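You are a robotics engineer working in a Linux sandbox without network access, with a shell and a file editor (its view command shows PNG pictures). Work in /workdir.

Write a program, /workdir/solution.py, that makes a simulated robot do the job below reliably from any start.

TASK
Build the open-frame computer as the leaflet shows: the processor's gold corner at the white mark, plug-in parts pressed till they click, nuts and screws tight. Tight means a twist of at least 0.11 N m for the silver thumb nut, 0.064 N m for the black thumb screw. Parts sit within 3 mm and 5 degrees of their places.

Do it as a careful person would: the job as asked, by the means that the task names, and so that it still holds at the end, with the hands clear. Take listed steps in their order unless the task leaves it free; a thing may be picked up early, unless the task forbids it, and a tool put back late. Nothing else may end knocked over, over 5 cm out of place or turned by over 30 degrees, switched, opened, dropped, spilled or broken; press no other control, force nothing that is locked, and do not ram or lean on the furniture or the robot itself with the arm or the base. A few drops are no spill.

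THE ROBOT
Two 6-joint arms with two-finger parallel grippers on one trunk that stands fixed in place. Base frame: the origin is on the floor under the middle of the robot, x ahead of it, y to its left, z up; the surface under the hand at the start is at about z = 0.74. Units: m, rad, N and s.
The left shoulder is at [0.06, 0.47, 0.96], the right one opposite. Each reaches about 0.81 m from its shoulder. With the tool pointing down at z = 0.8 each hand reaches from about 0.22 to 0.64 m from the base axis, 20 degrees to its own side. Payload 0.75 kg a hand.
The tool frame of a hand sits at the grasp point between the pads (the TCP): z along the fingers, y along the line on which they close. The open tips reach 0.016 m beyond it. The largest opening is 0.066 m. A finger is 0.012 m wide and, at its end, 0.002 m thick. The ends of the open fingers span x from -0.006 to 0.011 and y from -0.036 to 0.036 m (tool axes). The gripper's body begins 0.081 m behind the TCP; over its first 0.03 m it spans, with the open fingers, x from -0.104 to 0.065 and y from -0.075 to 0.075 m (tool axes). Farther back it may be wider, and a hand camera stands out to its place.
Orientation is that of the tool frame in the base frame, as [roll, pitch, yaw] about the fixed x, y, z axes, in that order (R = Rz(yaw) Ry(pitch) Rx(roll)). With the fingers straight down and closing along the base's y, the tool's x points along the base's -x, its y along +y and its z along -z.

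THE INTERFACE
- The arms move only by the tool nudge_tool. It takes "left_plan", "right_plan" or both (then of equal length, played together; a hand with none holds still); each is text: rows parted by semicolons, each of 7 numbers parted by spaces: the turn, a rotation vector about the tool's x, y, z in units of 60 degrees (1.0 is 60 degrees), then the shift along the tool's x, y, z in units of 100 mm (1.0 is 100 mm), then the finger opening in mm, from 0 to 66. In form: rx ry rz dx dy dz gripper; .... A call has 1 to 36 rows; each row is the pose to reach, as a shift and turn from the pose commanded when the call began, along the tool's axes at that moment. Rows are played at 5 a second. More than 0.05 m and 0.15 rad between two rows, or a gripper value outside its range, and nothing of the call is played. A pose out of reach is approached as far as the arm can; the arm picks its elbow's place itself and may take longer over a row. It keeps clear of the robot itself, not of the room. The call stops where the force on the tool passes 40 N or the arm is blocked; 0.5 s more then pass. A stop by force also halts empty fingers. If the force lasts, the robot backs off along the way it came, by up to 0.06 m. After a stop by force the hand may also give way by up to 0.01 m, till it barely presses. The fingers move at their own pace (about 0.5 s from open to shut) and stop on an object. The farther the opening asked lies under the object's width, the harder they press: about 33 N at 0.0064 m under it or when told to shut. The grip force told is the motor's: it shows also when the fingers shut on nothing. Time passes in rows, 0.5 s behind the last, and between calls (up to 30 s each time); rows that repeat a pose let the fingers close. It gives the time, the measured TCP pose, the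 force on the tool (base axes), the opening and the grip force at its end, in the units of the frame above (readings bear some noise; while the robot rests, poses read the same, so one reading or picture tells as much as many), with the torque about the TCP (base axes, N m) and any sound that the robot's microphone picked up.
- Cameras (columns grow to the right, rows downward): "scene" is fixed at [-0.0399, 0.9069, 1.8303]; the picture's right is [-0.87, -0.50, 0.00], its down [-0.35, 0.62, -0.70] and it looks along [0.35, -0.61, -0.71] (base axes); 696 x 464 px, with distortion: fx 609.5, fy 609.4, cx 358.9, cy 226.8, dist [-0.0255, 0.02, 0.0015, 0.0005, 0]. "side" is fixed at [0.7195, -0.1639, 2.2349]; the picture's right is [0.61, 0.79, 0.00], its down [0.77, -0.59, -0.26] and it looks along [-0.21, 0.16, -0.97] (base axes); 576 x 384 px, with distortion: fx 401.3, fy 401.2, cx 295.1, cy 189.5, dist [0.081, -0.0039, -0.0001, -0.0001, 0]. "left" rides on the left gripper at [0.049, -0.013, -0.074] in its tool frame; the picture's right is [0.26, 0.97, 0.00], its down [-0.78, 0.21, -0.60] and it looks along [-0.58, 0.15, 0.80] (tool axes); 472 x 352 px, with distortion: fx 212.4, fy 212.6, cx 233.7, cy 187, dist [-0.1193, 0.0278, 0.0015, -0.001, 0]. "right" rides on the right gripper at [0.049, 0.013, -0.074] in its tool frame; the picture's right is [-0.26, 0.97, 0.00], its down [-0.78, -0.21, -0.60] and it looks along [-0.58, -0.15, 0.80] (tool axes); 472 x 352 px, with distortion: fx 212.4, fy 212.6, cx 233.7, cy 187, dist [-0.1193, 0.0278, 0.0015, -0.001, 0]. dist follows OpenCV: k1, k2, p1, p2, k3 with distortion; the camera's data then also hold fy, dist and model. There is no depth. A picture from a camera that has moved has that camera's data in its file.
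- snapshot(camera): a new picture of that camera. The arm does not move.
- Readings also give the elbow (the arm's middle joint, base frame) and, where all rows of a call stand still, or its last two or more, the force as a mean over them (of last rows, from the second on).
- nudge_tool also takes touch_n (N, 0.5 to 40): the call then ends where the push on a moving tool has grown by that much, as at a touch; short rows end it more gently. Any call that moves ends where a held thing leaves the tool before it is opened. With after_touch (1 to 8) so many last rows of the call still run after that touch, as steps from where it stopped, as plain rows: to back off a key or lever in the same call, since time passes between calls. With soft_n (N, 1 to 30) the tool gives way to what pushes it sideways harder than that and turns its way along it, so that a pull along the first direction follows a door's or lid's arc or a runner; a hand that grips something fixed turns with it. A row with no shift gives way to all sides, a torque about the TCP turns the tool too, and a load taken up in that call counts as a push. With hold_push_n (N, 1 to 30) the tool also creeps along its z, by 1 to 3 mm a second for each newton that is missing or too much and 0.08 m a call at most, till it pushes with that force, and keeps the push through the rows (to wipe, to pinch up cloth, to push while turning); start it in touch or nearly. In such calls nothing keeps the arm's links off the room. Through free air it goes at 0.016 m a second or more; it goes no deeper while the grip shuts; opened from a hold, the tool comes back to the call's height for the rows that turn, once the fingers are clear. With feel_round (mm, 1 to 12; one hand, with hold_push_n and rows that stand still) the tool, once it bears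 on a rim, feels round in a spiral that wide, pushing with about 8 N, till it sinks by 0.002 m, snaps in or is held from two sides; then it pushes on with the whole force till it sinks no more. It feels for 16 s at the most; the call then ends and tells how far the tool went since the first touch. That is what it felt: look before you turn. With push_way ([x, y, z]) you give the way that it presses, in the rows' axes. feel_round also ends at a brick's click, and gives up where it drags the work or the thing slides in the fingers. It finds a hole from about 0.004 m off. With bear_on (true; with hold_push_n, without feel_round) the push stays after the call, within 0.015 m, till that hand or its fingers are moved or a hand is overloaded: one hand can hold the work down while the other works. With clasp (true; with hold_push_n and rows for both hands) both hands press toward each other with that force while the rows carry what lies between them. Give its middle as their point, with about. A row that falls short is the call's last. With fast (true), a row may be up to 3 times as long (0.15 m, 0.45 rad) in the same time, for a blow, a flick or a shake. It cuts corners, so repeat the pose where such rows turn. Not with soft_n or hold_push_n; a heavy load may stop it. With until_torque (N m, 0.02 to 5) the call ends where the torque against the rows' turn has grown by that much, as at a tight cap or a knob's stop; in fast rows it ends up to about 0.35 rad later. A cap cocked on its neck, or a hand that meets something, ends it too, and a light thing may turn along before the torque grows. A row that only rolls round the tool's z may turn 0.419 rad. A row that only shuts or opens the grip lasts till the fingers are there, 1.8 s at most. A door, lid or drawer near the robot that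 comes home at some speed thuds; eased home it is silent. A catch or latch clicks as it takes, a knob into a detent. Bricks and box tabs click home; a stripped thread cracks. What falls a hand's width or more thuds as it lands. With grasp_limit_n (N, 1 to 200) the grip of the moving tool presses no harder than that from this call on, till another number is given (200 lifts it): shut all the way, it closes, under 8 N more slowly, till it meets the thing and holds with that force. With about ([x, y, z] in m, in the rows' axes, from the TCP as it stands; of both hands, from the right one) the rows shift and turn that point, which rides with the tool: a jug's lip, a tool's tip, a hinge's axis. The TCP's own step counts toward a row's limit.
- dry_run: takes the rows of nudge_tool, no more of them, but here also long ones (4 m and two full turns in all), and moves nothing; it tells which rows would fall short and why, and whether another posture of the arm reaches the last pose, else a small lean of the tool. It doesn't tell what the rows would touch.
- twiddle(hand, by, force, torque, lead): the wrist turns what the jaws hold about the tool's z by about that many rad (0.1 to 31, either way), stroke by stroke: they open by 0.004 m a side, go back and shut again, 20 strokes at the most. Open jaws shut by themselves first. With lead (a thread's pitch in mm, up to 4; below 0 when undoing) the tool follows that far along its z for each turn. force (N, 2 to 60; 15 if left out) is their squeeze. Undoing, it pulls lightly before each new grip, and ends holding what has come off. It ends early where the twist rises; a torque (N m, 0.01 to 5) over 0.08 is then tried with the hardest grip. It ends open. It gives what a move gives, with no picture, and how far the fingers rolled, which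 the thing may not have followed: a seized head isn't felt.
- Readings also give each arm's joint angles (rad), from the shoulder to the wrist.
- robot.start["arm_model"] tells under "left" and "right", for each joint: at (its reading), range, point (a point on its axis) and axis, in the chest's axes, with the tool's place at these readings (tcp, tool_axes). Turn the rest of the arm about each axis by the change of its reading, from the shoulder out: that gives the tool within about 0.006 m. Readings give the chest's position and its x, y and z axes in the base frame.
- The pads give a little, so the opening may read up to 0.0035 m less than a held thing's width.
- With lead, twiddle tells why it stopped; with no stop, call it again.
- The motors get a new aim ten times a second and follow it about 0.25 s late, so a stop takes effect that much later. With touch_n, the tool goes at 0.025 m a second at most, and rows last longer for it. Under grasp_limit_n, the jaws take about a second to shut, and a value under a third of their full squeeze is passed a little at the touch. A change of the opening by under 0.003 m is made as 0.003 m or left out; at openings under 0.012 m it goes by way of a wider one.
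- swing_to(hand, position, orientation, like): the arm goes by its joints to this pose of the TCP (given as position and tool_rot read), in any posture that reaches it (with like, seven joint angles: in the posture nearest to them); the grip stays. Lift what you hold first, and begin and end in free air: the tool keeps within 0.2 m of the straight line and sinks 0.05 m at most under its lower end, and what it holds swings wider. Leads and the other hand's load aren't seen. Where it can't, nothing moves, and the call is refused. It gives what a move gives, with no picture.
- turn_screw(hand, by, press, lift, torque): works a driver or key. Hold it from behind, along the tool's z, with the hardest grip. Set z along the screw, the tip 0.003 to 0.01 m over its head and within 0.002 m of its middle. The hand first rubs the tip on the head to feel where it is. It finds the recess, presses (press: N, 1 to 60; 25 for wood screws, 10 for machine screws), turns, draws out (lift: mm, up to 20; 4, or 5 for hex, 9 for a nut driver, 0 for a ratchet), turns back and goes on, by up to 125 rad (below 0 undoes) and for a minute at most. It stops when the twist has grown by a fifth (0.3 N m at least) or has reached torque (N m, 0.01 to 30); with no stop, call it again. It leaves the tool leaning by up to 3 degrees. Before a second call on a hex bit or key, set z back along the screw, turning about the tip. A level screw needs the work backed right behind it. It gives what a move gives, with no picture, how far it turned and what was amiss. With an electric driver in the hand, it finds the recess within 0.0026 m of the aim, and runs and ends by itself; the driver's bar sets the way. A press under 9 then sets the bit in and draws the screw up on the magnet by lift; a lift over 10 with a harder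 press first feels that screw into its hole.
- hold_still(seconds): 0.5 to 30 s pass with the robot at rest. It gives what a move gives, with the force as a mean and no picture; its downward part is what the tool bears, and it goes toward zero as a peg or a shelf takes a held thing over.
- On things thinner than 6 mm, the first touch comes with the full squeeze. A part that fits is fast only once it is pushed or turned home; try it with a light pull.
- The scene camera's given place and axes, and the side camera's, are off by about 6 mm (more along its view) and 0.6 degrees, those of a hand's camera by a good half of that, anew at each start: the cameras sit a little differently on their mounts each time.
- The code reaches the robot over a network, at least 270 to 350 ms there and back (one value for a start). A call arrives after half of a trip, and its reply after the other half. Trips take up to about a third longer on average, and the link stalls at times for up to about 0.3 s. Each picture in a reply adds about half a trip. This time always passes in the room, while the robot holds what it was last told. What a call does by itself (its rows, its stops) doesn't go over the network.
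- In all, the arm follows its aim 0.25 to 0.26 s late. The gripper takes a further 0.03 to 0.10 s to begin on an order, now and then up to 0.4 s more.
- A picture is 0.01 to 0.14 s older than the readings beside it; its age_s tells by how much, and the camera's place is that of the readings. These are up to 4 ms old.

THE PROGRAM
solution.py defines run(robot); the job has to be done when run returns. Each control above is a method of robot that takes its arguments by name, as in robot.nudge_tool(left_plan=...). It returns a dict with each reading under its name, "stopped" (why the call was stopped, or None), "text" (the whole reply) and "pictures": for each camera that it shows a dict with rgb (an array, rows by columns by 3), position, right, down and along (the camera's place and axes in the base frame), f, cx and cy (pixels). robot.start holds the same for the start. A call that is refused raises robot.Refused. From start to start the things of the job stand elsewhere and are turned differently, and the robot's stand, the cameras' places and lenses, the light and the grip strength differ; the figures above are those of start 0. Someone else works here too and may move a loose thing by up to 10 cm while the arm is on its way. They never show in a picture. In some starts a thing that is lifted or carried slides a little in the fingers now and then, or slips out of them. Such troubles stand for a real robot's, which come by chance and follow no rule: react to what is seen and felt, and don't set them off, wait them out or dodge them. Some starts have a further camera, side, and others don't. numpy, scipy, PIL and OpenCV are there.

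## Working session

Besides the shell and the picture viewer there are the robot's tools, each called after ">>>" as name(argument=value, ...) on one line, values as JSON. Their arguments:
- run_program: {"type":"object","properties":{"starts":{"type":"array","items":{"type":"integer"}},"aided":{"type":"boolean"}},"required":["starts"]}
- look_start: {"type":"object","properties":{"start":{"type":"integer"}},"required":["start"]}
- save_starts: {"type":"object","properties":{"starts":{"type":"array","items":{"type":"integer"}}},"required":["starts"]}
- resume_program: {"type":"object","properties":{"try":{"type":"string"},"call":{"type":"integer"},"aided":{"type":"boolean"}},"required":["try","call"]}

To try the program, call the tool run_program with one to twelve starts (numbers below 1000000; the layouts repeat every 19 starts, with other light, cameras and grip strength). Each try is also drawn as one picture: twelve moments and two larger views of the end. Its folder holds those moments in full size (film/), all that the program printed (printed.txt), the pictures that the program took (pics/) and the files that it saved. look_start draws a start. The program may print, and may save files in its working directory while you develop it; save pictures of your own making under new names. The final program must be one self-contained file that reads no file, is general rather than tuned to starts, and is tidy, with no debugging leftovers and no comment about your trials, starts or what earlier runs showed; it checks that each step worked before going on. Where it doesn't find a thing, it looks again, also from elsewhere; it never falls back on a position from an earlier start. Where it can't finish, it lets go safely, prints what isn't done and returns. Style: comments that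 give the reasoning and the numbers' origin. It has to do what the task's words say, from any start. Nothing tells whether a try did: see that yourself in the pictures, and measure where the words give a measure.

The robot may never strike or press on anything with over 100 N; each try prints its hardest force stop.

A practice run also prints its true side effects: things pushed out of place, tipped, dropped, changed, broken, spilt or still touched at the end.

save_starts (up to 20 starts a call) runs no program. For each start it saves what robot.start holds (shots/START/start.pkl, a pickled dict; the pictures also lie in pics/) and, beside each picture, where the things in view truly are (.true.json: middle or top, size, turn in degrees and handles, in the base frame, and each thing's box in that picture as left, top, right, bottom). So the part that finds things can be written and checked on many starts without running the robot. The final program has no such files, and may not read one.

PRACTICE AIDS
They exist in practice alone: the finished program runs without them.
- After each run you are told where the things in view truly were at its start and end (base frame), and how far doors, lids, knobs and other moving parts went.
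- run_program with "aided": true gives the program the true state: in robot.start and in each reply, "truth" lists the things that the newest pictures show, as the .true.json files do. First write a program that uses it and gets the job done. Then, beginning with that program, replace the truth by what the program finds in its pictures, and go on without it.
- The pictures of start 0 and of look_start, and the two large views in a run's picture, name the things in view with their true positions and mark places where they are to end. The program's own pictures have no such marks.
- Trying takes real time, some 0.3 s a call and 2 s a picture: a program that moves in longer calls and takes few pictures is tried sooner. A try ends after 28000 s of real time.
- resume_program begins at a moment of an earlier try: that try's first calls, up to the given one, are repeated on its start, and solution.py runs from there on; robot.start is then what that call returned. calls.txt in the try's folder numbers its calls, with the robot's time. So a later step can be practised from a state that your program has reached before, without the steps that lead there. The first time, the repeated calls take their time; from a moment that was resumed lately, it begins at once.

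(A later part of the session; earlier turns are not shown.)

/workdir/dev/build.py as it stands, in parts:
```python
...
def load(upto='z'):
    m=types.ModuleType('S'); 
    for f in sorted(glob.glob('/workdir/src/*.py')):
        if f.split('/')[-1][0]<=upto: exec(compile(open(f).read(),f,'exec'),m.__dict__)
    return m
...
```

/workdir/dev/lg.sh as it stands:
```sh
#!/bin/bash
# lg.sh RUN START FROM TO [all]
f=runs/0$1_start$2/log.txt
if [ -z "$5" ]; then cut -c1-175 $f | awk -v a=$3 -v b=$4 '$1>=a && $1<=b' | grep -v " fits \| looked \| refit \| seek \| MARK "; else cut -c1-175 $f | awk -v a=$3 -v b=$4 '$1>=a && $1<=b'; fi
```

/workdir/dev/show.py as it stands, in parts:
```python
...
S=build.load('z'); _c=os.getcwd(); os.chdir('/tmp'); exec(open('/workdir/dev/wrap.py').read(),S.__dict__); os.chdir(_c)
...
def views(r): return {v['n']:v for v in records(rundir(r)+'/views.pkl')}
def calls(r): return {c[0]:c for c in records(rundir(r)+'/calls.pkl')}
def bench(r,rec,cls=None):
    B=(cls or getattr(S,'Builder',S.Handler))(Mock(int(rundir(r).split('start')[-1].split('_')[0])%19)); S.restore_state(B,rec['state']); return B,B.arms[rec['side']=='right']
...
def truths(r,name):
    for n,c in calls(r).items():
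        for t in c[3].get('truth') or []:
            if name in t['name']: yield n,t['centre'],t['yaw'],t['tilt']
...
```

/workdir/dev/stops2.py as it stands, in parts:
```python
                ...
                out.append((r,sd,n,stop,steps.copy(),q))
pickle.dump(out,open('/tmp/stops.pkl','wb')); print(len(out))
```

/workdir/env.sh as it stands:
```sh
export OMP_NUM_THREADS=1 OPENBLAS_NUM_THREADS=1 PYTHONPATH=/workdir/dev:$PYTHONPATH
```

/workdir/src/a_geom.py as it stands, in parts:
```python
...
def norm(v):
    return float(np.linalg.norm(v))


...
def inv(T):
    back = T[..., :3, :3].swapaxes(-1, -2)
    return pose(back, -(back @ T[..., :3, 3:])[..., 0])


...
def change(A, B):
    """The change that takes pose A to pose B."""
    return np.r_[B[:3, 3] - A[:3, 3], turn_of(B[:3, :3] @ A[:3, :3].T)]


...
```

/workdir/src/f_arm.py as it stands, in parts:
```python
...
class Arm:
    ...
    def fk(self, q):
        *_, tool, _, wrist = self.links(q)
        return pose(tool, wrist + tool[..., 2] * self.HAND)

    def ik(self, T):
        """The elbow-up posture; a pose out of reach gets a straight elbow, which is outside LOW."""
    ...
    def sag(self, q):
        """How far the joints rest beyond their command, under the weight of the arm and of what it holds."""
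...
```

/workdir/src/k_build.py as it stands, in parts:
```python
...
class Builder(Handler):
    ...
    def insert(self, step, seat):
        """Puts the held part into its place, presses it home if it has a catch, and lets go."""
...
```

```bash
cd /workdir; . ./env.sh; cat > /tmp/q.py <<'E'
import sys; sys.path.insert(0,'dev')
from show import *
np.set_printoptions(precision=1,suppress=True,linewidth=170)
out=pickle.load(open('/tmp/stops.pkl','rb')); V=views('28_142'); arms=bench('28_142',V[min(V)])[0].arms
CC={}; R={}; prev=None
for r,sd,n,stop,steps,q in out:
    if r not in CC: CC={r:calls(r)}
    c=CC[r][n]; rows=len(c[2][sd+'_plan'].split(';')); a=arms[sd=='right']
    if prev and prev[0]==r and prev[1]==sd and n-prev[2]<=2 and (prev[3] is stop or (stop and prev[3] and prev[3][3]==stop[3])):
        d=S.inv(prev[4])@steps
        if S.norm(d[:3,3])<.012:
            A=a.fk(prev[5]-a.sag(prev[5]))@d
            R.setdefault((prev[6]%2,rows%2),[]).append(np.r_[S.change(A,a.fk(q-a.sag(q)))[:3]*1e3,(q-a.sag(q)-a.ik(A))*1e3, (A[:3,3]-a.fk(prev[5]-a.sag(prev[5]))[:3,3])[2]*1e3])
    prev=(r,sd,n,stop,steps,q,rows)
for k,v in sorted(R.items()): v=np.array(v); print(k,len(v),'mean',v.mean(0),'sd',v.std(0), 'slope',np.polyfit(v[:,-1],v[:,2],1))
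E
timeout 300 python3 /tmp/q.py
```

```text
(0, 0) 36 mean [-0.3  0.  -1.4  0.2  3.   0.7  0.4 -1.5 -0.8  0.5] sd [1.1 1.  1.6 2.1 3.8 3.5 3.  4.6 3.4 7.2] slope [-0.  -1.4]
(0, 1) 149 mean [-0.3  0.3 -2.1  0.9  4.5 -0.6  0.5 -0.3  0.2 -0.6] sd [1.1 1.2 1.9 2.1 3.4 4.3 4.3 4.5 4.7 2.3] slope [ 0.2 -1.9]
(1, 0) 50 mean [-0.4 -0.1 -0.2 -0.1  0.9 -0.2 -0.   1.3 -0.5 -4. ] sd [1.4 1.2 1.5 2.2 3.6 5.  4.8 4.4 5.1 7.2] slope [-0.1 -0.6]
(1, 1) 385 mean [-0.1  0.  -0.8  0.2  1.9 -0.3 -0.  -0.2 -0.   0.5] sd [1.  1.1 1.9 1.7 3.5 4.4 3.4 4.9 3.2 1.5] slope [ 0.4 -1. ]
```

```bash
cd /workdir; for s in 138 146; do echo "== $s"; a=$(grep "STEP graphics" runs/028_start$s/log.txt | cut -d' ' -f1); dev/lg.sh 28 $s $a $((a+75)) | cut -c1-150; done; cat dev/show.py
```

```text
== 138
617 1684 TOOK sound card 94.1 real 2.97e+03
617 1684 STEP graphics card
617 1684 LEG graphics card right 11.9 False [0.405 -0.14 -0.904] [0.061 -0.022 -0.998] [0.365 -0.511 0.822] [0 -1 0] False
619 1690 confirm graphics card 0.0389
619 1690 TROUBLE graphics card the graphics card is not where it was
625 1702 again 0.37/1.45
629 1710 LEG graphics card right 11.2 False [0.392 -0.15 -0.908] [0.001 0.062 -0.998] [0.551 -0.433 0.822] [0 -1 0] False
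631 1718 confirm graphics card 0.355
633 1721 settle [-0.2 0 2.3] [0.589 0.148 -0.055]
635 1724 settle [-0.987 0.456 -0.095] [0.39 -0.316 -0.12]
637 1727 settle [-1 3 4] [0.076 0.154 0.201]
638 1730 settle [1.2 1.6 2.7] [-0.188 -0.241 0.284]
639 1732 settle [-0.2 0.3 2.5] [0.041 0.043 0.112]
640 1734 shut 5.8 1.5
640 1734 TROUBLE graphics card the fingers do not hold the part
649 1751 again 0.55/2.14
649 1751 LEG graphics card right 14 False [0.407 -0.122 -0.905] [-0.065 0.001 -0.998] [0.261 -0.241 0.816] [0 -1 0] False
651 1758 confirm graphics card 0.359
653 1762 settle [0.9 -1.1 -1.4] [-0.269 -0.307 0.134]
655 1765 settle [-1.3 1.9 -2.5] [0.54 0.317 -0.073]
656 1768 settle [-0.7 2.3 -2] [-0.086 0.034 0.314]
657 1771 settle [-1.5 3.3 -0.7] [0.453 0.464 0.004]
658 1773 settle [-0.5 3 -0.5] [0.144 0.091 0.084]
659 1775 settle [-0.2 2.8 -0.5] [-0.075 0.038 0.373]
660 1777 settle [-1.3 2.7 -0.2] [0.132 0.376 0.015]
661 1780 settle [-0.5 2.6 0.6] [0.107 0.255 0.04]
662 1782 shut 6.7 1.5
662 1782 TROUBLE graphics card the fingers do not hold the part
671 1798 again 0.55/2.20
671 1798 LEG graphics card right 16.7 False [0.407 -0.132 -0.904] [0.063 0.017 -0.998] [0.634 -0.583 0.816] [0 -1 0] False
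673 1806 confirm graphics card 0.373
675 1809 settle [1 -5.2 2.1] [-0.345 -0.464 -0.359]
676 1812 settle [1.1 -2.2 4.6] [-0.092 -0.292 -0.393]
678 1814 settle [-2 0.9 -3.4] [0.24 0.499 0.043]
680 1817 settle [-0.2 3.6 -1.1] [0.213 -0.153 0.17]
681 1820 settle [0.2 3.7 -0.5] [0.034 -0.139 0.269]
682 1822 settle [-0.5 3.9 0.1] [-0.129 0.052 0.33]
683 1825 settle [0.5 2.6 -0.5] [0.024 -0.082 0.139]
684 1827 settle [-0.2 2.8 -0.2] [0.151 0.126 0.211]
685 1829 settle [0.4 2.3 -0.7] [0.179 0.018 0.125]
686 1831 shut 6.1 1.5
686 1831 TROUBLE graphics card the fingers do not hold the part
== 146
685 1672 TOOK sound card 98 real 2.77e+03
685 1672 STEP graphics card
685 1672 LEG graphics card right 22.9 False [0.279 0.194 -0.94] [0.06 0.016 -0.998] [0.473 -0.585 0.816] [0 -1 0] False
688 1683 confirm graphics card 0.278
690 1686 settle [-1.3 0.1 0.5] [0.411 -0.158 -0.105]
692 1689 settle [-1.3 -5.1 -4.7] [-0.543 0.473 -0.076]
693 1692 settle [0.5 -5.9 -1.9] [-0.334 0.001 -0.55]
695 1695 settle [-0.2 -7.2 -0.1] [-0.289 0.403 -0.375]
696 1698 settle [1.8 -4.4 0.1] [0.044 -0.145 -0.329]
697 1700 settle [1.2 -4 0.2] [0.031 0.135 -0.182]
698 1702 settle [1 -3.9 0] [-0.015 -0.079 -0.375]
700 1704 settle [0.4 -2.8 0] [-0.198 0.193 -0.091]
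701 1707 shut 3.9 1.5
703 1712   * nudge_tool stopped in row 10 (right hand): the held thing left the tool; the commanded pose is now the measured one stopped in row 10 (ri
703 1712 TROUBLE graphics card stopped in row 10 (right hand): the held thing left the tool; the commanded pose is now the measured one
709 1723 again -0.12/-0.90
713 1732 TROUBLE graphics card no way to take the graphics card to its place
719 1744 again 0.47/2.48
719 1744 TROUBLE graphics card no way to take the graphics card to its place
725 1757 again 0.52/2.51
725 1757 TROUBLE graphics card no way to take the graphics card to its place
731 1769 again 0.53/2.49
731 1769 TROUBLE graphics card no way to take the graphics card to its place
737 1780 again 0.52/2.52
737 1780 TROUBLE graphics card no way to take the graphics card to its place
743 1791 again 0.53/2.52
743 1791 TROUBLE graphics card no way to take the graphics card to its place
745 1796 FAILED graphics card Trouble('the graphics card could not be fitted')
748 1804 TOOK graphics card 132 real 2.98e+03
748 1804 STEP screw 1
754 1818 marks s0.73@326,-397 s0.53@257,-308 n0.50@180,-386 n0.28@185,-406 s0.24@195,-402 s0.17@203,-185 s0.11@203,-144 n0.02@244,-349 n0.00@205,-313
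756 1824 inspect screw 1 0.474 0.467 [331.5 -393.2 752.8] [-0.914 -0.407 0]
758 1831 inspect screw 1 0.222 0.222 [325.2 -398.8 752.8] [-0.914 -0.407 0]
759 1834   * nudge_tool stopped in row 3 (right hand): the force on the tool passed its limit at 50 N (the readings are from after the stop); the comm
"""show.py RUN n,n,n [names] [half] : pictures of a run with the fitted models"""
from replay import *
from mock import Mock
import os
S=build.load('z'); _c=os.getcwd(); os.chdir('/tmp'); exec(open('/workdir/dev/wrap.py').read(),S.__dict__); os.chdir(_c)
import replay; replay.S=S
def records(f):
    with open(f,'rb') as h:
        while True:
            try: yield pickle.load(h)
            except EOFError: return
def rundir(r): return r if os.path.isdir(r) else glob.glob(f'/workdir/runs/*{r.split("_")[0]}_start{r.split("_")[1]}')[0]
def views(r): return {v['n']:v for v in records(rundir(r)+'/views.pkl')}
def calls(r): return {c[0]:c for c in records(rundir(r)+'/calls.pkl')}
def bench(r,rec,cls=None):
    B=(cls or getattr(S,'Builder',S.Handler))(Mock(int(rundir(r).split('start')[-1].split('_')[0])%19)); S.restore_state(B,rec['state']); return B,B.arms[rec['side']=='right']
def zoomed(v,p,names,half=.05,size=380):
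    px,d=v.project(np.array(p)); r=half*v.f/d; sc=size/2/r; k=4 if sc>3 else 2
    im=overlay(v,names,k) if names else cv2.resize((255*(v.rgb/255.)**(1/1.4)).astype(np.uint8),None,fx=k,fy=k,interpolation=cv2.INTER_CUBIC); c=(px+.5)*k
    return np.ascontiguousarray(cv2.warpAffine(im,np.array([[sc/k,0,size/2-c[0]*sc/k],[0,sc/k,size/2-c[1]*sc/k]]),(size,size))[::-1,::-1])
def grid(ims,cols=4):
    ims=list(ims)
    while len(ims)%cols and len(ims)>cols: ims.append(ims[0]*0)
    save(np.vstack([np.hstack(ims[i:i+cols]) for i in range(0,len(ims),cols)]))
def label(im,t): cv2.putText(im,str(t),(4,16),0,.55,(255,255,0),1); return im
def truths(r,name):
    for n,c in calls(r).items():
        for t in c[3].get('truth') or []:
            if name in t['name']: yield n,t['centre'],t['yaw'],t['tilt']
if __name__=='__main__':
    ims=[]; names=sys.argv[2].split(','); half=float(sys.argv[3])/1000
    for spec in sys.argv[1].split('+'):
        r,ns=spec.split(':'); V=views(r)
        for n in (min(V,key=lambda k:abs(k-int(x))) for x in ns.split(",")):
            B,arm=bench(r,V[n]); B.link.robot.snapshot=lambda camera:{'pictures':{camera:V[n]['pic']}}
            th=[B.things[k] for k in names]; v=B.refresh(B.glance(arm,*[t for t in th if t.found]))
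            nm=[k for k in names if k in v.scene] if len(sys.argv)<5 else []
            ims.append(label(zoomed(v,S.apply(th[0].T,th[0].part.shape.centre),nm,half) if half else np.ascontiguousarray(overlay(v,nm or [arm.side+' fingers'],1)[::-1,::-1][40:-40,40:-40]),f'{r} {n}'))
    grid(ims,4 if half else 3)
```

```bash
cd /workdir; . ./env.sh; timeout 200 python3 dev/show.py 28_146:687,691,699,708+28_138:618,636,654,679+28_137:812,824+28_136:755,771 "graphics card" 0 raw; python3 - <<'E'
import sys; sys.path.insert(0,'dev')
from show import *
last=None
for r in ('28_146','28_137','28_138','28_135','28_136','28_133','28_134'):
    print(r); last=None
    for n,c,yaw,tilt in truths(r,'graphics'):
        if last is None or np.linalg.norm(np.array(c)-last)>.004:
            if c[2]<.8: print('   ',n,c,yaw,tilt)
            last=np.array(c)
E
```

```text
28_146
    1 [0.591, -0.262, 0.762] 87.0 94
    696 [0.59, -0.267, 0.762] 88.0 94
    702 [0.589, -0.274, 0.772] 86.0 80
    703 [0.585, -0.286, 0.778] 97.0 115
    755 [0.601, -0.328, 0.762] 102.0 94
    757 [0.598, -0.332, 0.762] 105.0 94
    830 [0.599, -0.336, 0.784] 108.0 111
    831 [0.617, -0.332, 0.758] 111.0 90
    877 [0.629, -0.335, 0.758] 107.0 90
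28_137
    1 [0.594, -0.293, 0.763] -134.0 92
    818 [0.597, -0.295, 0.777] -134.0 91
    819 [0.595, -0.3, 0.763] -133.0 92
    842 [0.597, -0.301, 0.778] -133.0 91
28_138
    1 [0.657, -0.459, 0.758] -74.0 90
    618 [0.65, -0.489, 0.758] -74.0 90
    640 [0.646, -0.49, 0.759] -71.0 89
    666 [0.643, -0.486, 0.758] -73.0 90
    706 [0.64, -0.483, 0.758] -74.0 90
    728 [0.636, -0.481, 0.758] -77.0 90
28_135
    1 [0.57, -0.351, 0.764] 171.0 90
    575 [0.567, -0.354, 0.765] 168.0 90
    593 [0.57, -0.359, 0.778] 164.0 71
28_136
    1 [0.592, -0.281, 0.763] 112.0 93
    794 [0.588, -0.28, 0.765] 120.0 90
    811 [0.594, -0.279, 0.775] 124.0 75
28_133
    1 [0.606, -0.264, 0.762] -96.0 86
    757 [0.601, -0.26, 0.765] -92.0 90
    758 [0.594, -0.256, 0.776] -87.0 90
28_134
    1 [0.508, -0.294, 0.778] 173.0 55
    625 [0.509, -0.288, 0.776] 174.0 58
    628 [0.523, -0.287, 0.775] 176.0 61
    650 [0.52, -0.287, 0.793] 176.0 62
```

View /tmp/a.png

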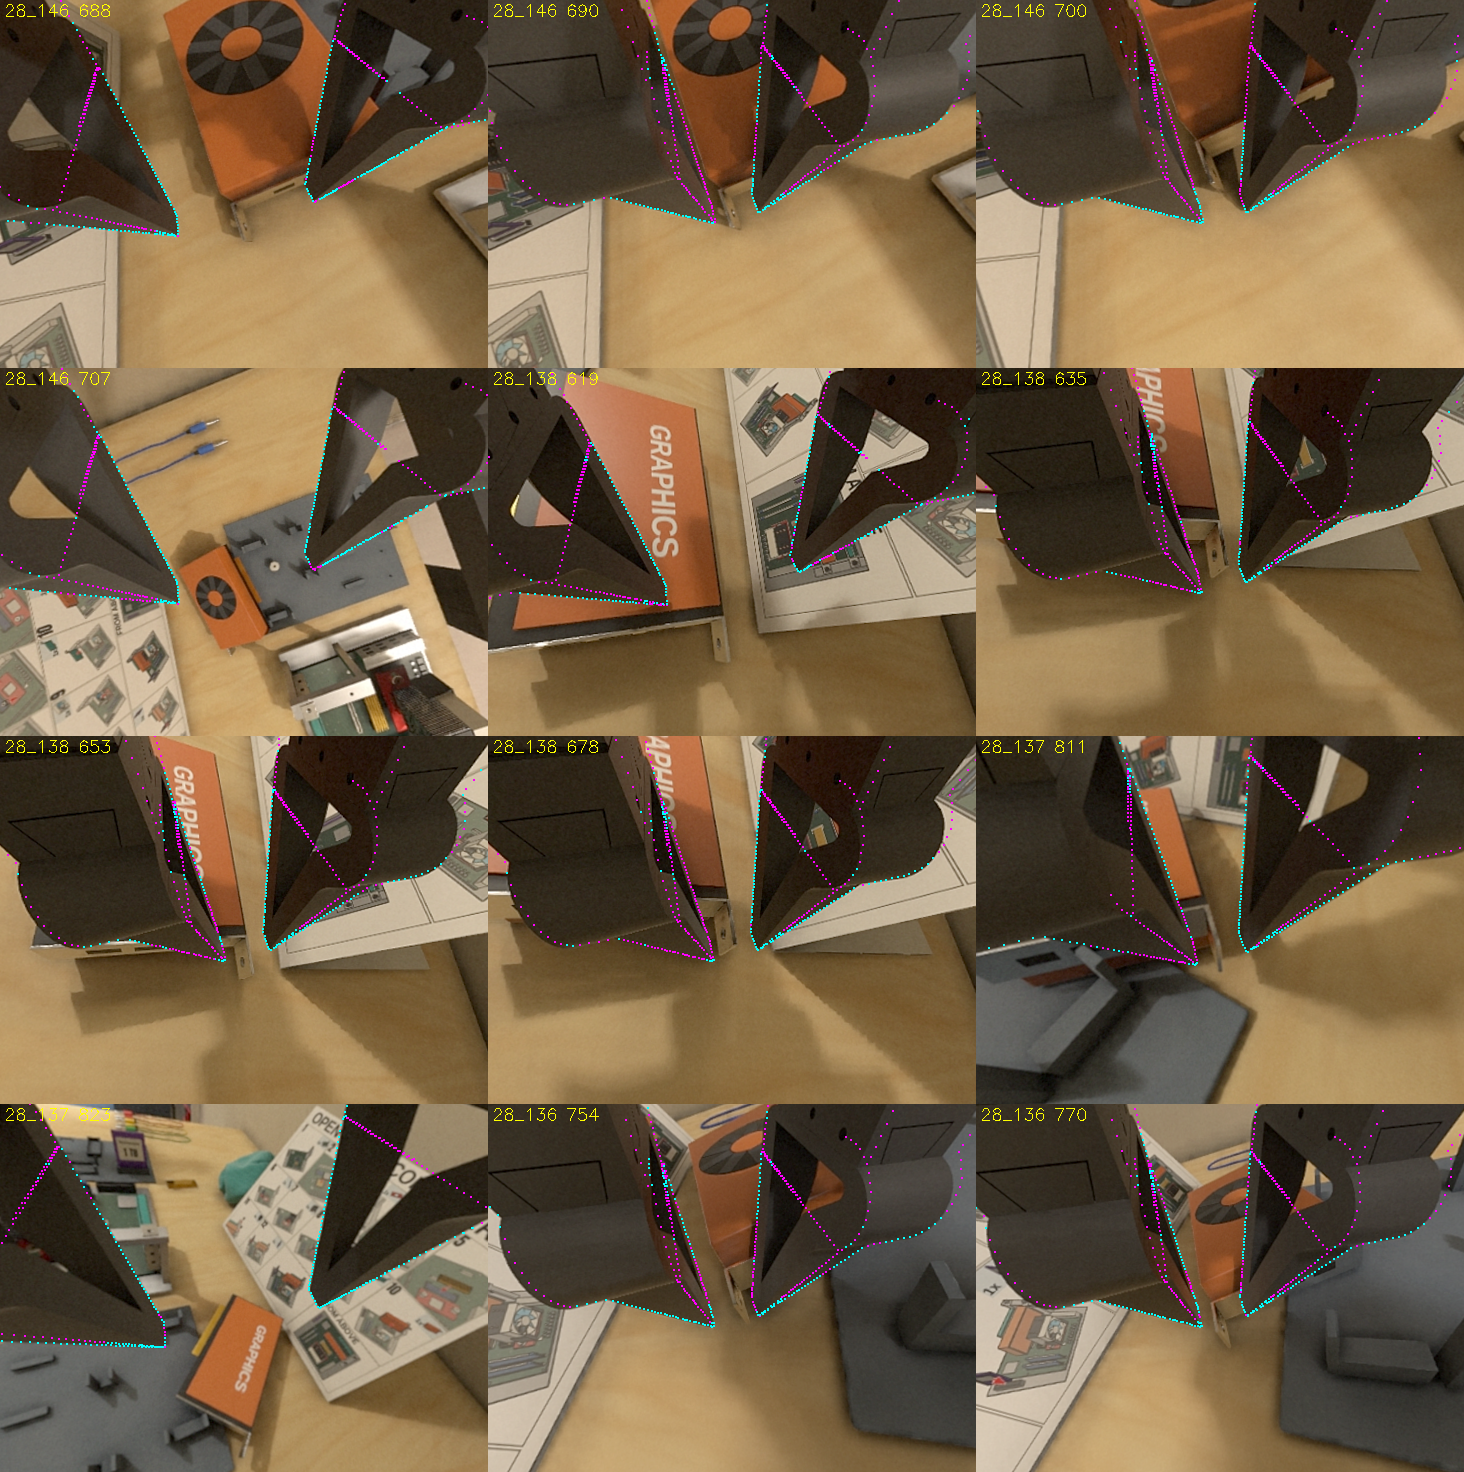

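```bash
cd /workdir; dev/lg.sh 28 133 1000 1085 | cut -c1-150; echo; dev/lg.sh 28 135 850 915 | cut -c1-150; echo;  dev/lg.sh 28 143 812 880 | cut -c1-150
```

```text
1001 2647 inspect screw 2 0.252 0.232 [441.3 -192.9 754.1] [0.105 -0.995 0]
1003 2655 inspect screw 2 0.303 0.252 [441.3 -192.9 754.1] [0.105 -0.995 0]
1005 2661 inspect screw 2 0.29 0.245 [441.3 -192.9 754.1] [0.105 -0.995 0]
1007 2670 inspect screw 2 0.266 0.224 [440.6 -192.9 754.1] [0.105 -0.995 0]
1009 2680 inspect screw 2 0.284 0.237 [440.6 -192.9 754.1] [0.105 -0.995 0]
1009 2680 as other 0.0936
1009 2680 LEG screw 2 right 2.17 True [-0.054 0.498 -0.866] [-0.014 0.867 -0.499] [0.517 -0.123 0.865] [0.001 -0.005 1] True
1011 2688 confirm screw 2 0.343
1013 2692 settle [-3 -1.8 2.1] [0.195 0.066 -0.311]
1015 2695 settle [1.2 -0.9 4.8] [0.289 -0.347 -0.156]
1017 2698 settle [-2.9 1 -1.7] [-0.024 0.457 0.291]
1019 2702 settle [1.4 -0 3.2] [0.186 -0.365 -0.077]
1020 2705 settle [1.5 0.2 2.6] [0.276 -0.247 -0.13]
1021 2707 settle [1.6 -1 1.8] [0.096 -0.486 -0.241]
1022 2709 settle [1.5 -1 1] [0.18 -0.115 -0.15]
1023 2711 shut 1.4 14
1023 2711 TROUBLE screw 2 the fingers do not hold the part
1039 2754 marks s0.40@500,-188 s0.01@385,-150 s0.00@433,-296 s0.00@453,-155 s0.00@346,-157
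1041 2759 inspect screw 2 0.418 0.369 [499.6 -188.2 754.1] [0.105 -0.995 0]
1043 2765 inspect screw 2 0.407 0.357 [499.6 -188.2 754.1] [0.105 -0.995 0]
1045 2768 inspect screw 2 0.415 0.354 [499.6 -188.2 754.1] [0.105 -0.995 0]
1047 2771 inspect screw 2 0.42 0.354 [499.6 -188.2 754.1] [0.105 -0.995 0]
1047 2771 as other 0.147
1047 2771 LEG screw 2 right 2.66 True [-0.012 0.488 -0.873] [-0.015 0.866 -0.499] [0.517 -0.123 0.865] [0.001 -0.005 1] True
1049 2778 confirm screw 2 0.391
1051 2782 settle [-0.1 0.6 -5.5] [-0.012 0.539 0.164]
1053 2785 settle [0.7 -1.2 1.8] [-0.652 -0.041 -0.285]
1055 2788 settle [-1.5 1 -1.2] [-0.38 0.285 0.12]
1057 2791 settle [2.7 -1.2 3.5] [0.076 -0.545 -0.206]
1058 2794 settle [0.8 -1.9 1.9] [-0.089 -0.211 0.102]
1059 2796 settle [1.9 -1.3 2] [-0.068 -0.33 -0.188]
1060 2799 settle [0.3 -1.2 1.5] [-0.11 -0.081 0.121]
1061 2800 shut 12.2 14
1062 2802   * nudge_tool stopped in row 4 (right hand): the held thing left the tool; the commanded pose is now the measured one stopped in row 4 (rig
1062 2802 TROUBLE screw 2 stopped in row 4 (right hand): the held thing left the tool; the commanded pose is now the measured one
1078 2842 marks s0.65@496,-213 s0.02@449,-149 s0.01@495,-145 s0.00@487,-192 s0.00@394,-156
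1080 2849 inspect screw 2 0.56 0.357 [494.8 -209.2 753.4] [0 0 -1]
1082 2855 inspect screw 2 0.403 0.297 [494.8 -210.6 753.4] [0 0 -1]
1084 2864 inspect screw 2 0.406 0.278 [495.5 -210.6 753.4] [0 0 -1]
1084 2864 as other 0.0931
1084 2864 TROUBLE screw 2 no way to take the screw to its place

850 2151 inspect screw 2 0.487 0.462 [325.5 -454.8 753.1] [0.105 -0.995 0]
852 2157 inspect screw 2 0.449 0.431 [324.1 -454.1 753.1] [0.105 -0.995 0]
854 2166 inspect screw 2 0.307 0.295 [324.1 -454.1 753.1] [0.105 -0.995 0]
856 2169 inspect screw 2 0.244 0.229 [322.7 -449.9 753] [-0.105 -0.995 0]
859 2182 inspect screw 2 0.279 0.268 [324.8 -454.1 753.1] [0.105 -0.995 0]
859 2182 as other 0.145
859 2182 LEG screw 2 right 7.13 False [0.04 -0.502 -0.864] [0.31 -0.393 -0.866] [0.396 -0.416 0.753] [-1 0 0] True
861 2201 confirm screw 2 0.451
863 2205 settle [-2.9 -1.9 8.4] [0.123 -0.048 -0.63]
865 2208 settle [1.1 1 3.3] [0.069 -0.336 0.369]
866 2211 blocked [-1.8 -0.7 -0.8] [-0.9 2.6 9.6]
868 2214 shut 1.7 14
868 2214 TROUBLE screw 2 the fingers do not hold the part
878 2232 marks s0.41@271,-411 s0.36@319,-449 s0.26@365,-341 s0.24@369,-341 s0.07@220,-325
880 2241 inspect screw 2 0.571 0.42 [267.8 -410.8 746.7] [-0.309 0.951 0]
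882 2247 inspect screw 2 0.563 0.346 [267.1 -410.8 746.7] [-0.309 0.951 0]
882 2247 as other 0.0353
882 2247 LEG screw 2 right 8.15 True [-0.046 -0.659 -0.75] [0.129 0.784 -0.607] [0.527 -0.178 0.864] [0.002 -0.001 1] True
884 2259 confirm screw 2 0.435
886 2263 settle [-0.1 0.2 3.2] [0.311 -0.181 -0.108]
887 2266 blocked [-1.9 -6.9 -4.6] [-2.7 5.8 15.9]
888 2267 TROUBLE screw 2 something is in the way of the hand
898 2287 marks s0.46@273,-411 s0.43@316,-455 s0.36@220,-349 s0.36@221,-340 s0.01@220,-262
900 2295 inspect screw 2 0.51 0.451 [268.6 -410.8 746.7] [-0.309 0.951 0]
902 2301 inspect screw 2 0.507 0.382 [267.2 -410.8 746.7] [-0.309 0.951 0]
904 2312 inspect screw 2 0.51 0.356 [267.2 -410.8 746.7] [-0.309 0.951 0]
904 2312 as other 0.105
904 2312 LEG screw 2 right 11 True [-0.038 -0.648 -0.761] [0.128 0.784 -0.607] [0.527 -0.178 0.864] [0.002 -0.001 1] True
906 2327 confirm screw 2 0.404
908 2330 settle [1.2 1.3 0.6] [-0.071 -0.082 -0.012]
909 2333 blocked [-2.5 -6.6 -4.1] [1.8 7.7 10.7]
910 2334 TROUBLE screw 2 something is in the way of the hand

815 2100 marks s0.60@306,-318 s0.48@207,-321 s0.41@269,-351 s0.36@204,-298 s0.35@198,-119
817 2106 inspect screw 1 0.419 0.413 [306 -319 763.2] [-0.669 0.743 0]
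819 2111 inspect screw 1 0.443 0.419 [305.3 -316.2 764.1] [0 0 1]
821 2118 inspect screw 1 0.496 0.454 [305.3 -316.2 764.1] [0 0 1]
823 2124 inspect screw 1 0.498 0.417 [305.3 -316.9 764.1] [0 0 1]
823 2124 as other 0.185
823 2124 LEG screw 1 right 0.608 True [-0.18 -0.21 -0.961] [-0.002 0.259 -0.966] [0.452 -0.126 0.864] [0 -0 1] True
825 2133 confirm screw 1 0.62
827 2136 settle [2.7 3 2.5] [0.102 -0.153 0.09]
828 2139 settle [-0.5 0.9 2.2] [0.429 -0.372 -0.118]
830 2142 settle [0.7 -1.4 1.2] [0.361 -0.132 -0.068]
831 2145 settle [-0 1.1 0.6] [0.006 0.083 -0.042]
832 2147 shut 12.4 14
834 2148 lifted 12.4 [1.5 0 -1.1 0.1 4.1 0]
838 2162 over [-1.9 -1.1 42.9] [3.7 0.1 0.1] [-1 -1.8 -1.4] 12.4
840 2166 settle [1.5 2.9 -7.7] [-1.3 0.2 0.1]
842 2170 settle [-2 -0.3 0.6] [-0.574 0.296 -0.116]
843 2172 settle [0.7 -0.8 2.9] [-0.16 -0.331 -0.068]
844 2172 hover [-0.8 0.6 14.2] [1.7 0.3 0.1] [3.6 4.4 -0.2] 12.4
845 2176 down [-0.5 -0.4 9.3] [-0.148 0.188 -0.32] [-2 -0.9 2] 12.4
846 2181 ring [-0.2 -0.7 9.2] [0.032 0.179 -0.098] [-5.3 -4.2 2.4] 12.4
848 2181 seen [-0.1 0.4 9.9] [0.193 0.274 -0.105] [-5.3 -4.2 2.4] 12.4
849 2185 slid [0.1 -0 10.1] [0.076 0.046 -0.127] [1 1 4.7] 12.4
851 2185 home? [0 0.2 10] [0.135 0.206 -0.13] [1 1 4.7] 12.4
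853 2190   * nudge_tool None heard: thud
856 2192 let go [-0.2 0.6 9.9] [0.232 0.327 -0.117]
856 2192    truth black thumb screw 2.19e+03 [0.45 -0.204 0.757] -123 180 [0.746 0.769]
856 2192    truth black thumb screw 2.19e+03 [0.272 -0.355 0.753] 72 92 [0.745 0.762]
856 2192 TROUBLE screw 1 the screw does not sit in its place
866 2218 again 0.00/-2.01 0.01/-2.16 0.03/-1.96
874 2243 marks s0.45@451,-201 s0.23@519,-223 s0.04@384,-218 s0.00@537,-16 s0.00@445,-151
876 2251 inspect screw 1 0.814 0.566 [450.8 -202.8 752] [0 0 -1]
878 2261 inspect screw 1 0.751 0.494 [450.8 -202.1 752] [0 0 -1]
878 2261 as other 0.219
878 2261 TROUBLE screw 1 no way to take the screw to its place
```

```bash
cd /workdir; for s in 133 134 135 136 137 138 142 143 145 146 150 151; do awk -v s=$s '/ STEP /{st=$4" "$5} st~/screw/ && / (down|ring|seen|slid|home\?|let go) /{ $2=""; $1=""; sub(/\] \[[^]]*\] \[[^ ]* [^ ]* /,"] f"); sub(/\] [0-9.]+$/,""); printf "%s", $0} st~/screw/ && /let go/ {print "  <", s, st}' runs/028_start$s/log.txt; done | cut -c1-330; echo;  for s in 133 134 135 136 137 138 142 143 145 146 150 151; do awk -v s=$s '/ STEP /{st=$4" "$5} st~/nut/ && / (down|ring|seen|slid|home\?|let go) /{ $2=""; $1=""; sub(/\] \[[^]]*\] \[[^ ]* [^ ]* /,"] f"); sub(/\] [0-9.]+$/,""); printf "%s", $0} st~/nut/ && /let go/ {print "  <", s, st}' runs/028_start$s/log.txt; done | cut -c1-330
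```

```text
  down [-0.8 -1 6.1] f3.5  ring [-0.4 -0.5 5.8] f6.8  seen [-0.6 -0.3 5.8] f6.8  slid [-0.6 0.2 5.9] f5.9  home? [-0.7 -0.3 6] f5.9  let go [-0.4 -0.3 5.6] [-0.568 0.08 0.056]  < 133 screw 1
  down [-0.9 -0.6 5.8] f1.3  ring [-0.6 -0.4 5.5] f5.9  seen [-0.9 -0.8 5.8] f5.9  slid [-0.7 -0.4 5.9] f5  home? [-0.9 -0.7 6] f5  let go [-0.6 -0.5 5.8] [-1.3 0.4 0.2]  < 134 screw 1
  down [-0.5 -0.7 6.4] f-0.8  ring [0.1 -0.5 6.3] f2  seen [0.2 0.5 6.4] f2  slid [0 0 6.3] f3.3  home? [0.1 0.1 6.4] f3.3  let go [0.4 0.3 5.8] [0.539 -0.391 0.425]  < 134 screw 2
  down [-0.3 0.1 6.3] f1.5  ring [-0.3 0.3 6.2] f4.2  seen [-0.3 -0.1 6.2] f4.2  slid [-0.1 0.2 6.4] f6.3  home? [-0.3 -0.3 6.1] f6.3  let go [0.1 -0.4 5.1] [0.564 -0.081 0.058]  < 135 screw 1
  down [-0.9 0.2 5.5] f1.4  ring [-0.6 0.2 5.4] f5.8  seen [0.1 0.6 5.8] f5.8  slid [0.1 0.6 5.8] f3.6  home? [0.3 0.7 5.8] f3.6  let go [0.1 0.5 5.7] [0.1 -1.1 0.2]  < 136 screw 1
  down [-0.7 -0.4 8.5] f2.3  ring [-0.4 0.2 5.3] f-0.9  seen [-0.2 -1.7 5.3] f-0.9  slid [0 -0.5 4.7] f3.9  home? [-0 -0.3 5.3] f3.9  let go [-0 -0.5 5.5] [-1.1 -0.4 -0.3]  < 137 screw 1
  down [0.1 -0.6 6.1] f0.9  ring [0.3 -0.2 5.9] f5.7  seen [0.3 -1.3 4.8] f5.7  slid [0.3 -1.3 4.8] f5.7  home? [0.3 -1.5 4.8] f5.7  let go [0.6 -1.8 5] [-2.5 -0.2 0.4]  < 137 screw 2
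  down [-0.7 -0.8 7.4] f0.6  ring [-0.2 -0.6 5.6] f3.3  seen [-0.4 -1.1 5.3] f3.3  slid [-0.4 -1.2 5.3] f3.8  home? [-0.5 -1.4 5.2] f3.8  let go [0.2 -1.3 5.2] [-0.204 -0.186 0.303]  < 138 screw 1
  down [-0.8 -1.4 5.7] f0.3  ring [-0.5 -1.1 5.6] f5.9  seen [-0.4 -1.7 5.6] f5.9  slid [-0.4 -1.5 5.6] f4.8  home? [-0.3 -1.6 5.7] f4.8  let go [0.3 -1.9 4.9] [-3.3 -0.2 0.1]  < 138 screw 2
  down [-0.5 -0.4 9.3] f2  ring [-0.2 -0.7 9.2] f2.4  seen [-0.1 0.4 9.9] f2.4  slid [0.1 -0 10.1] f4.7  home? [0 0.2 10] f4.7  let go [-0.2 0.6 9.9] [0.232 0.327 -0.117]  < 143 screw 1
  down [-0.8 -0.5 5.8] f2.6  ring [-0.6 -0 5.7] f3.2  seen [-0.4 -0.4 5.8] f3.2  slid [-0.5 -0.3 5.8] f4.2  home? [-0.5 -0.5 5.8] f4.2  let go [0.1 -0 5.6] [0.076 -0.5 0.049]  < 143 screw 2
  down [-0.2 -0 5.2] f3.2  ring [-0.1 0.3 4.9] f5.1  seen [-0.3 0.9 5.6] f5.1  slid [-0.1 0.8 5.6] f4.9  home? [-0.2 1.2 5.8] f4.9  let go [0 0.3 5.3] [0.202 -0.682 0.186]  < 151 screw 1
  down [-0.1 -0.6 5.9] f-0.2  ring [0.1 -0.4 5.8] f4.6  seen [0 -0.9 5.7] f4.6  slid [0.1 -0.9 5.5] f3.5  home? [-0 -1.1 5.5] f3.5  let go [0.1 -0.5 5.5] [0.881 0.042 0.584]  < 151 screw 2

  down [-0.4 -0.6 4.5] f0.8  ring [-0.3 -0.4 2.9] f2.5  seen [-0.2 0.8 1.8] f2.5  slid [0.1 1 1.9] f1.7  home? [-0.1 0.8 2] f1.7  let go [-0.1 0.4 1.8] [-2.2 1.1 0.3]  < 133 nut 1
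  down [0.1 -0.3 4.1] f-1.3  ring [0.3 -0.4 4] f3.7  seen [0.1 -0.3 3.7] f3.7  slid [0.3 0.1 3.5] f5.4  home? [0.5 0.3 3.6] f5.4  let go [0.2 0.7 3.3] [-0.344 0.608 -0.268]  < 133 nut 2
  down [-0.9 -0.3 6.3] f2.7  ring [-0.8 0.3 3.9] f0.8  seen [-0.3 0.4 4] f0.8  slid [-0 0.4 3.9] f3.2  home? [-0.2 0.4 4] f3.2  let go [0 -0.1 3.6] [-0.7 1.7 0.3]  < 134 nut 1
  down [1.4 -1.4 6.2] f1.7  ring [-0.1 -0.6 2.4] f-4.3  seen [-0.186 -0.885 0.817] f-4.3  slid [0.3 -1.1 0.9] f1.8  home? [0.378 -0.691 0.991] f1.8  let go [-0.1 -1.5 1.1] [-1 0.3 -0.1]  < 134 nut 2
  down [0 0.3 5] f-0.2  ring [-0.1 0.5 4.6] f4.5  seen [-0.1 0.7 4.5] f4.5  slid [-0.1 0.7 4.4] f3.7  home? [-0.2 0.8 4.7] f3.7  let go [0.3 0.4 3.2] [1.4 1.6 -0.1]  < 135 nut 1
  down [0.1 -0 3.8] f7.1  ring [0.4 0.4 3.5] f6.7  seen [0.1 -0.3 3.4] f6.7  slid [0.5 0.3 2.9] f5.1  home? [0.1 -0.3 3.5] f5.1  let go [0.1 -0.1 3.4] [-1.1 1.1 0.1]  < 135 nut 2
  down [0.2 0 4.5] f4  ring [0.1 -0.1 4.3] f2.4  seen [0.7 -0 4.6] f2.4  slid [0.4 -0 4.4] f3.1  home? [0.8 -0 4.8] f3.1  let go [0.6 0.4 4.7] [0.01 -0.692 -0.208]  < 136 nut 1
  down [-0.1 -0 4.1] f0.2  ring [-0.1 -0.1 3.7] f3.3  seen [0.2 0.1 3.4] f3.3  slid [-0 -0 3.3] f2.1  home? [-0.1 -0.1 3.5] f2.1  let go [-0.1 -0.5 3] [-1.5 1.4 -0.2]  < 136 nut 2
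  down [-0.4 -0.1 4.8] f1.6  ring [-0.2 -0.1 3.1] f3.4  seen [0.9 -0.1 4.8] f3.4  slid [1 0.1 4.4] f4.3  home? [0.5 0.2 5.1] f4.3  let go [-0.2 -0 4.6] [0.1 1.5 0.3]  < 137 nut 1
  down [0 0.1 3.7] f0.1  ring [0.2 0.3 3.4] f6.7  seen [-0.1 -0.1 3.2] f6.7  slid [-0 -0.3 3.2] f6  home? [-0.2 -0 3.4] f6  let go [-0.2 -0.1 3.3] [1.3 0.3 0.3]  < 137 nut 2
  down [0.4 0.4 4.8] f2.4  ring [0.3 0.4 4.3] f4.2  seen [-0.3 0.4 4] f4.2  slid [-0.2 -0 4.1] f6.1  home? [-0.2 0.3 3.7] f6.1  let go [1.9 -0.9 1.9] [-1.1 -2.2 -0.3]  < 138 nut 1
  down [1 -0.5 4.3] f2.3  ring [1.1 -0.4 4.2] f3.8  seen [0.9 -0.6 3.8] f3.8  slid [0.7 -0.5 3.6] f3.7  home? [0.6 -0.6 3.6] f3.7  let go [0.6 0.2 3.7] [-1.5 -0.2 0.1]  < 138 nut 2
  down [0.3 -0.5 4.4] f0.4  ring [1 0.1 4.2] f3.9  seen [0.3 1 5] f3.9  slid [0 0.6 5.3] f2.9  home? [-0.1 0.7 4.8] f2.9  let go [-0.1 0.2 4.6] [0 1 -0.2]  < 142 nut 1
  down [0.1 -0.3 3.9] f4.6  ring [0.1 -0.3 3.5] f6.4  seen [-0.2 -0.1 3.9] f6.4  slid [-0.1 -0 3.7] f5.8  home? [-0 -0.1 3.9] f5.8  let go [0.1 0.1 3.9] [-0.134 0.575 0.18]  < 143 nut 1
  down [0.1 -0.9 5.2] f3.1  ring [-0.2 -0.4 2.6] f-0.3  seen [-0.4 -0.9 2.7] f-0.3  slid [-0.1 -0.6 2.5] f4.1  home? [-0.1 -0.5 2.9] f4.1  let go [-0.4 -0.2 2.7] [-0.8 1.4 0.3]  < 143 nut 2
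  down [-0.4 0.6 4.8] f0.4  ring [-0.4 0.6 4.7] f1.9  seen [0 0.3 4.5] f1.9  slid [0.3 0.3 3.8] f0.6  home? [-0.1 0.6 4.5] f0.6  let go [-0.1 0.4 4.2] [-0.1 1.5 0.1]  < 145 nut 1
  down [-0.2 -1.9 5.7] f4.2  ring [-1.6 0.3 1.3] f0.7  ring [-1.5 0.4 0.8] f4.2  ring [-1.3 0.3 0.5] f3.2  seen [-1.4 0.4 2.7] f3.2  slid [-0.7 0.4 2.3] f3.2  home? [-0.6 0.5 3.4] f3.2  let go [0.4 -0.2 4.4] [0.42 -0.198 0.273]  < 145 nut 2
  down [0 -1.8 2.9] f0.8  ring [0.1 -1.8 2.8] f2.6  ring [0.1 -1.7 2.7] f5.1  ring [0.1 -1.5 2.4] f6.1  ring [0 -1.2 2] f3.8  seen [0.2 0.5 1.1] f3.8  slid [0.7 0.9 1.4] f3.9  home? [0.412 0.983 0.698] f3.9  let go [0.117 0.626 -0.059] [-4 0.5 0.4]  < 146 nut 1
  down [-0.4 0.2 5.2] f-1  ring [-0.3 -0 5.1] f0.9  seen [-0.2 0.8 4.8] f0.9  slid [-0.1 0.6 4.8] f0.4  home? [-0.3 0.9 5] f0.4  let go [0.1 -0.2 1.5] [1.6 1.4 -0.1]  < 150 nut 1
  down [0.2 -0.1 3.7] f0.9  ring [0.3 -0.1 3.6] f1.9  seen [-0.1 0.5 3.9] f1.9  slid [0.1 0.2 3.8] f2.4  home? [-0.2 0.7 4.4] f2.4  let go [0.3 -0.1 2.4] [1.1 0.9 0.3]  < 151 nut 1
```

```bash
cd /workdir; . ./env.sh; python3 - <<'E'
import sys; sys.path.insert(0,'dev')
from show import *
for r in ('28_133','28_135','28_146','28_136'):
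    print(r); seen=[]
    for n,c,yaw,tilt in truths(r,'screw'):
        if not any(np.linalg.norm(np.array(c)-s)<.003 for s in seen):
            if c[2]<.8: print('   ',n,c,yaw,tilt)
            seen.append(np.array(c))
E
dev/lg.sh 28 133 945 1001 | grep -v "settle" | cut -c1-170; timeout 200 python3 dev/show.py 28_133:1001,1011,1013,1019,1049,1057+28_135:861,865,884,886,906,908 "screw 2" 0 raw
```

```text
28_133
    1 [0.263, -0.358, 0.753] 54.0 90
    1 [0.312, -0.406, 0.753] 115.0 90
    757 [0.266, -0.36, 0.753] 54.0 90
    757 [0.316, -0.408, 0.753] 117.0 90
    758 [0.279, -0.374, 0.777] 50.0 85
    758 [0.323, -0.428, 0.786] 117.0 94
    759 [0.438, -0.19, 0.747] -172.0 90
    759 [0.328, -0.186, 0.747] -36.0 90
    866 [0.325, -0.184, 0.747] -36.0 90
    871 [0.326, -0.188, 0.765] -36.0 90
    1023 [0.496, -0.187, 0.747] 2.0 90
    1062 [0.492, -0.216, 0.751] -11.0 180
28_135
    1 [0.271, -0.373, 0.753] -146.0 90
    1 [0.255, -0.415, 0.747] -68.0 90
    740 [0.274, -0.374, 0.754] -89.0 90
    741 [0.277, -0.374, 0.78] -92.0 89
28_146
    1 [0.263, -0.304, 0.753] 63.0 90
    1 [0.345, -0.397, 0.753] 46.0 90
    703 [0.253, -0.308, 0.753] 62.0 90
    703 [0.335, -0.402, 0.753] 45.0 90
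    755 [0.282, -0.384, 0.753] 75.0 90
    755 [0.373, -0.476, 0.753] 53.0 90
    757 [0.282, -0.4, 0.753] 78.0 90
    757 [0.376, -0.49, 0.753] 55.0 90
    780 [0.278, -0.396, 0.753] 77.0 90
    780 [0.37, -0.487, 0.753] 54.0 90
    788 [0.273, -0.393, 0.753] 76.0 90
    788 [0.363, -0.485, 0.753] 53.0 90
    830 [0.269, -0.396, 0.792] 76.0 91
    830 [0.358, -0.488, 0.792] 52.0 90
    831 [0.219, -0.47, 0.747] -129.0 90
    831 [0.297, -0.577, 0.747] 81.0 90
    832 [-0.252, -0.662, 0.007] 25.0 90
    832 [0.279, -0.673, 0.747] -94.0 90
28_136
    1 [0.31, -0.247, 0.753] -43.0 90
    1 [0.297, -0.332, 0.759] -90.0 0
    812 [0.307, -0.249, 0.753] -44.0 90
    812 [0.292, -0.334, 0.759] -91.0 0
    938 [0.286, -0.33, 0.759] -92.0 0
    939 [0.308, -0.248, 0.774] -44.0 90
    1023 [0.295, -0.337, 0.761] -105.0 23
    1043 [0.295, -0.335, 0.787] -106.0 1
    1138 [0.515, -0.127, 0.747] 91.0 90
948 2490 TOOK screw 1 343 real 4.18e+03
948 2490 STEP screw 2
954 2506 marks s0.33@213,-349 s0.25@201,-136 s0.07@209,-245 s0.03@216,-479 s0.03@212,-284
956 2518 inspect screw 2 0.000203 0 [205.9 -344.1 746.7] [0.809 -0.588 0]
958 2524 inspect screw 2 0.174 0.139 [197.7 -141.3 746.7] [0.669 -0.743 0]
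961 2538 inspect screw 2 0.148 0.138 [194.9 -140.6 746.7] [-0.105 0.995 0]
963 2549 inspect screw 2 0.104 0.0976 [209.9 -238.9 746.7] [1 0 0]
965 2553 inspect screw 2 0.093 0 [215.1 -479.3 746.7] [1 0 0]
969 2561 marks s0.30@211,-276 s0.19@205,-310 s0.11@194,-235 s0.05@209,-200 s0.01@213,-415
971 2568 inspect screw 2 0.107 0.0649 [204.3 -272.2 746.7] [0.914 -0.407 0]
973 2571 inspect screw 2 0 0 [198 -316.6 756.8] [0 0 1]
975 2574 inspect screw 2 0.226 0.221 [190.9 -229 746.7] [0.669 -0.743 0]
977 2578 inspect screw 2 0.0545 0.0426 [188.8 -236 746.7] [0.809 -0.588 0]
979 2580 inspect screw 2 0.0736 0.0616 [204.3 -194 746.7] [0.669 -0.743 0]
999 2640 marks s0.34@439,-189 s0.20@207,-52 s0.19@219,-422 s0.12@206,-82 s0.11@207,-141
1001 2647 inspect screw 2 0.252 0.232 [441.3 -192.9 754.1] [0.105 -0.995 0]
```

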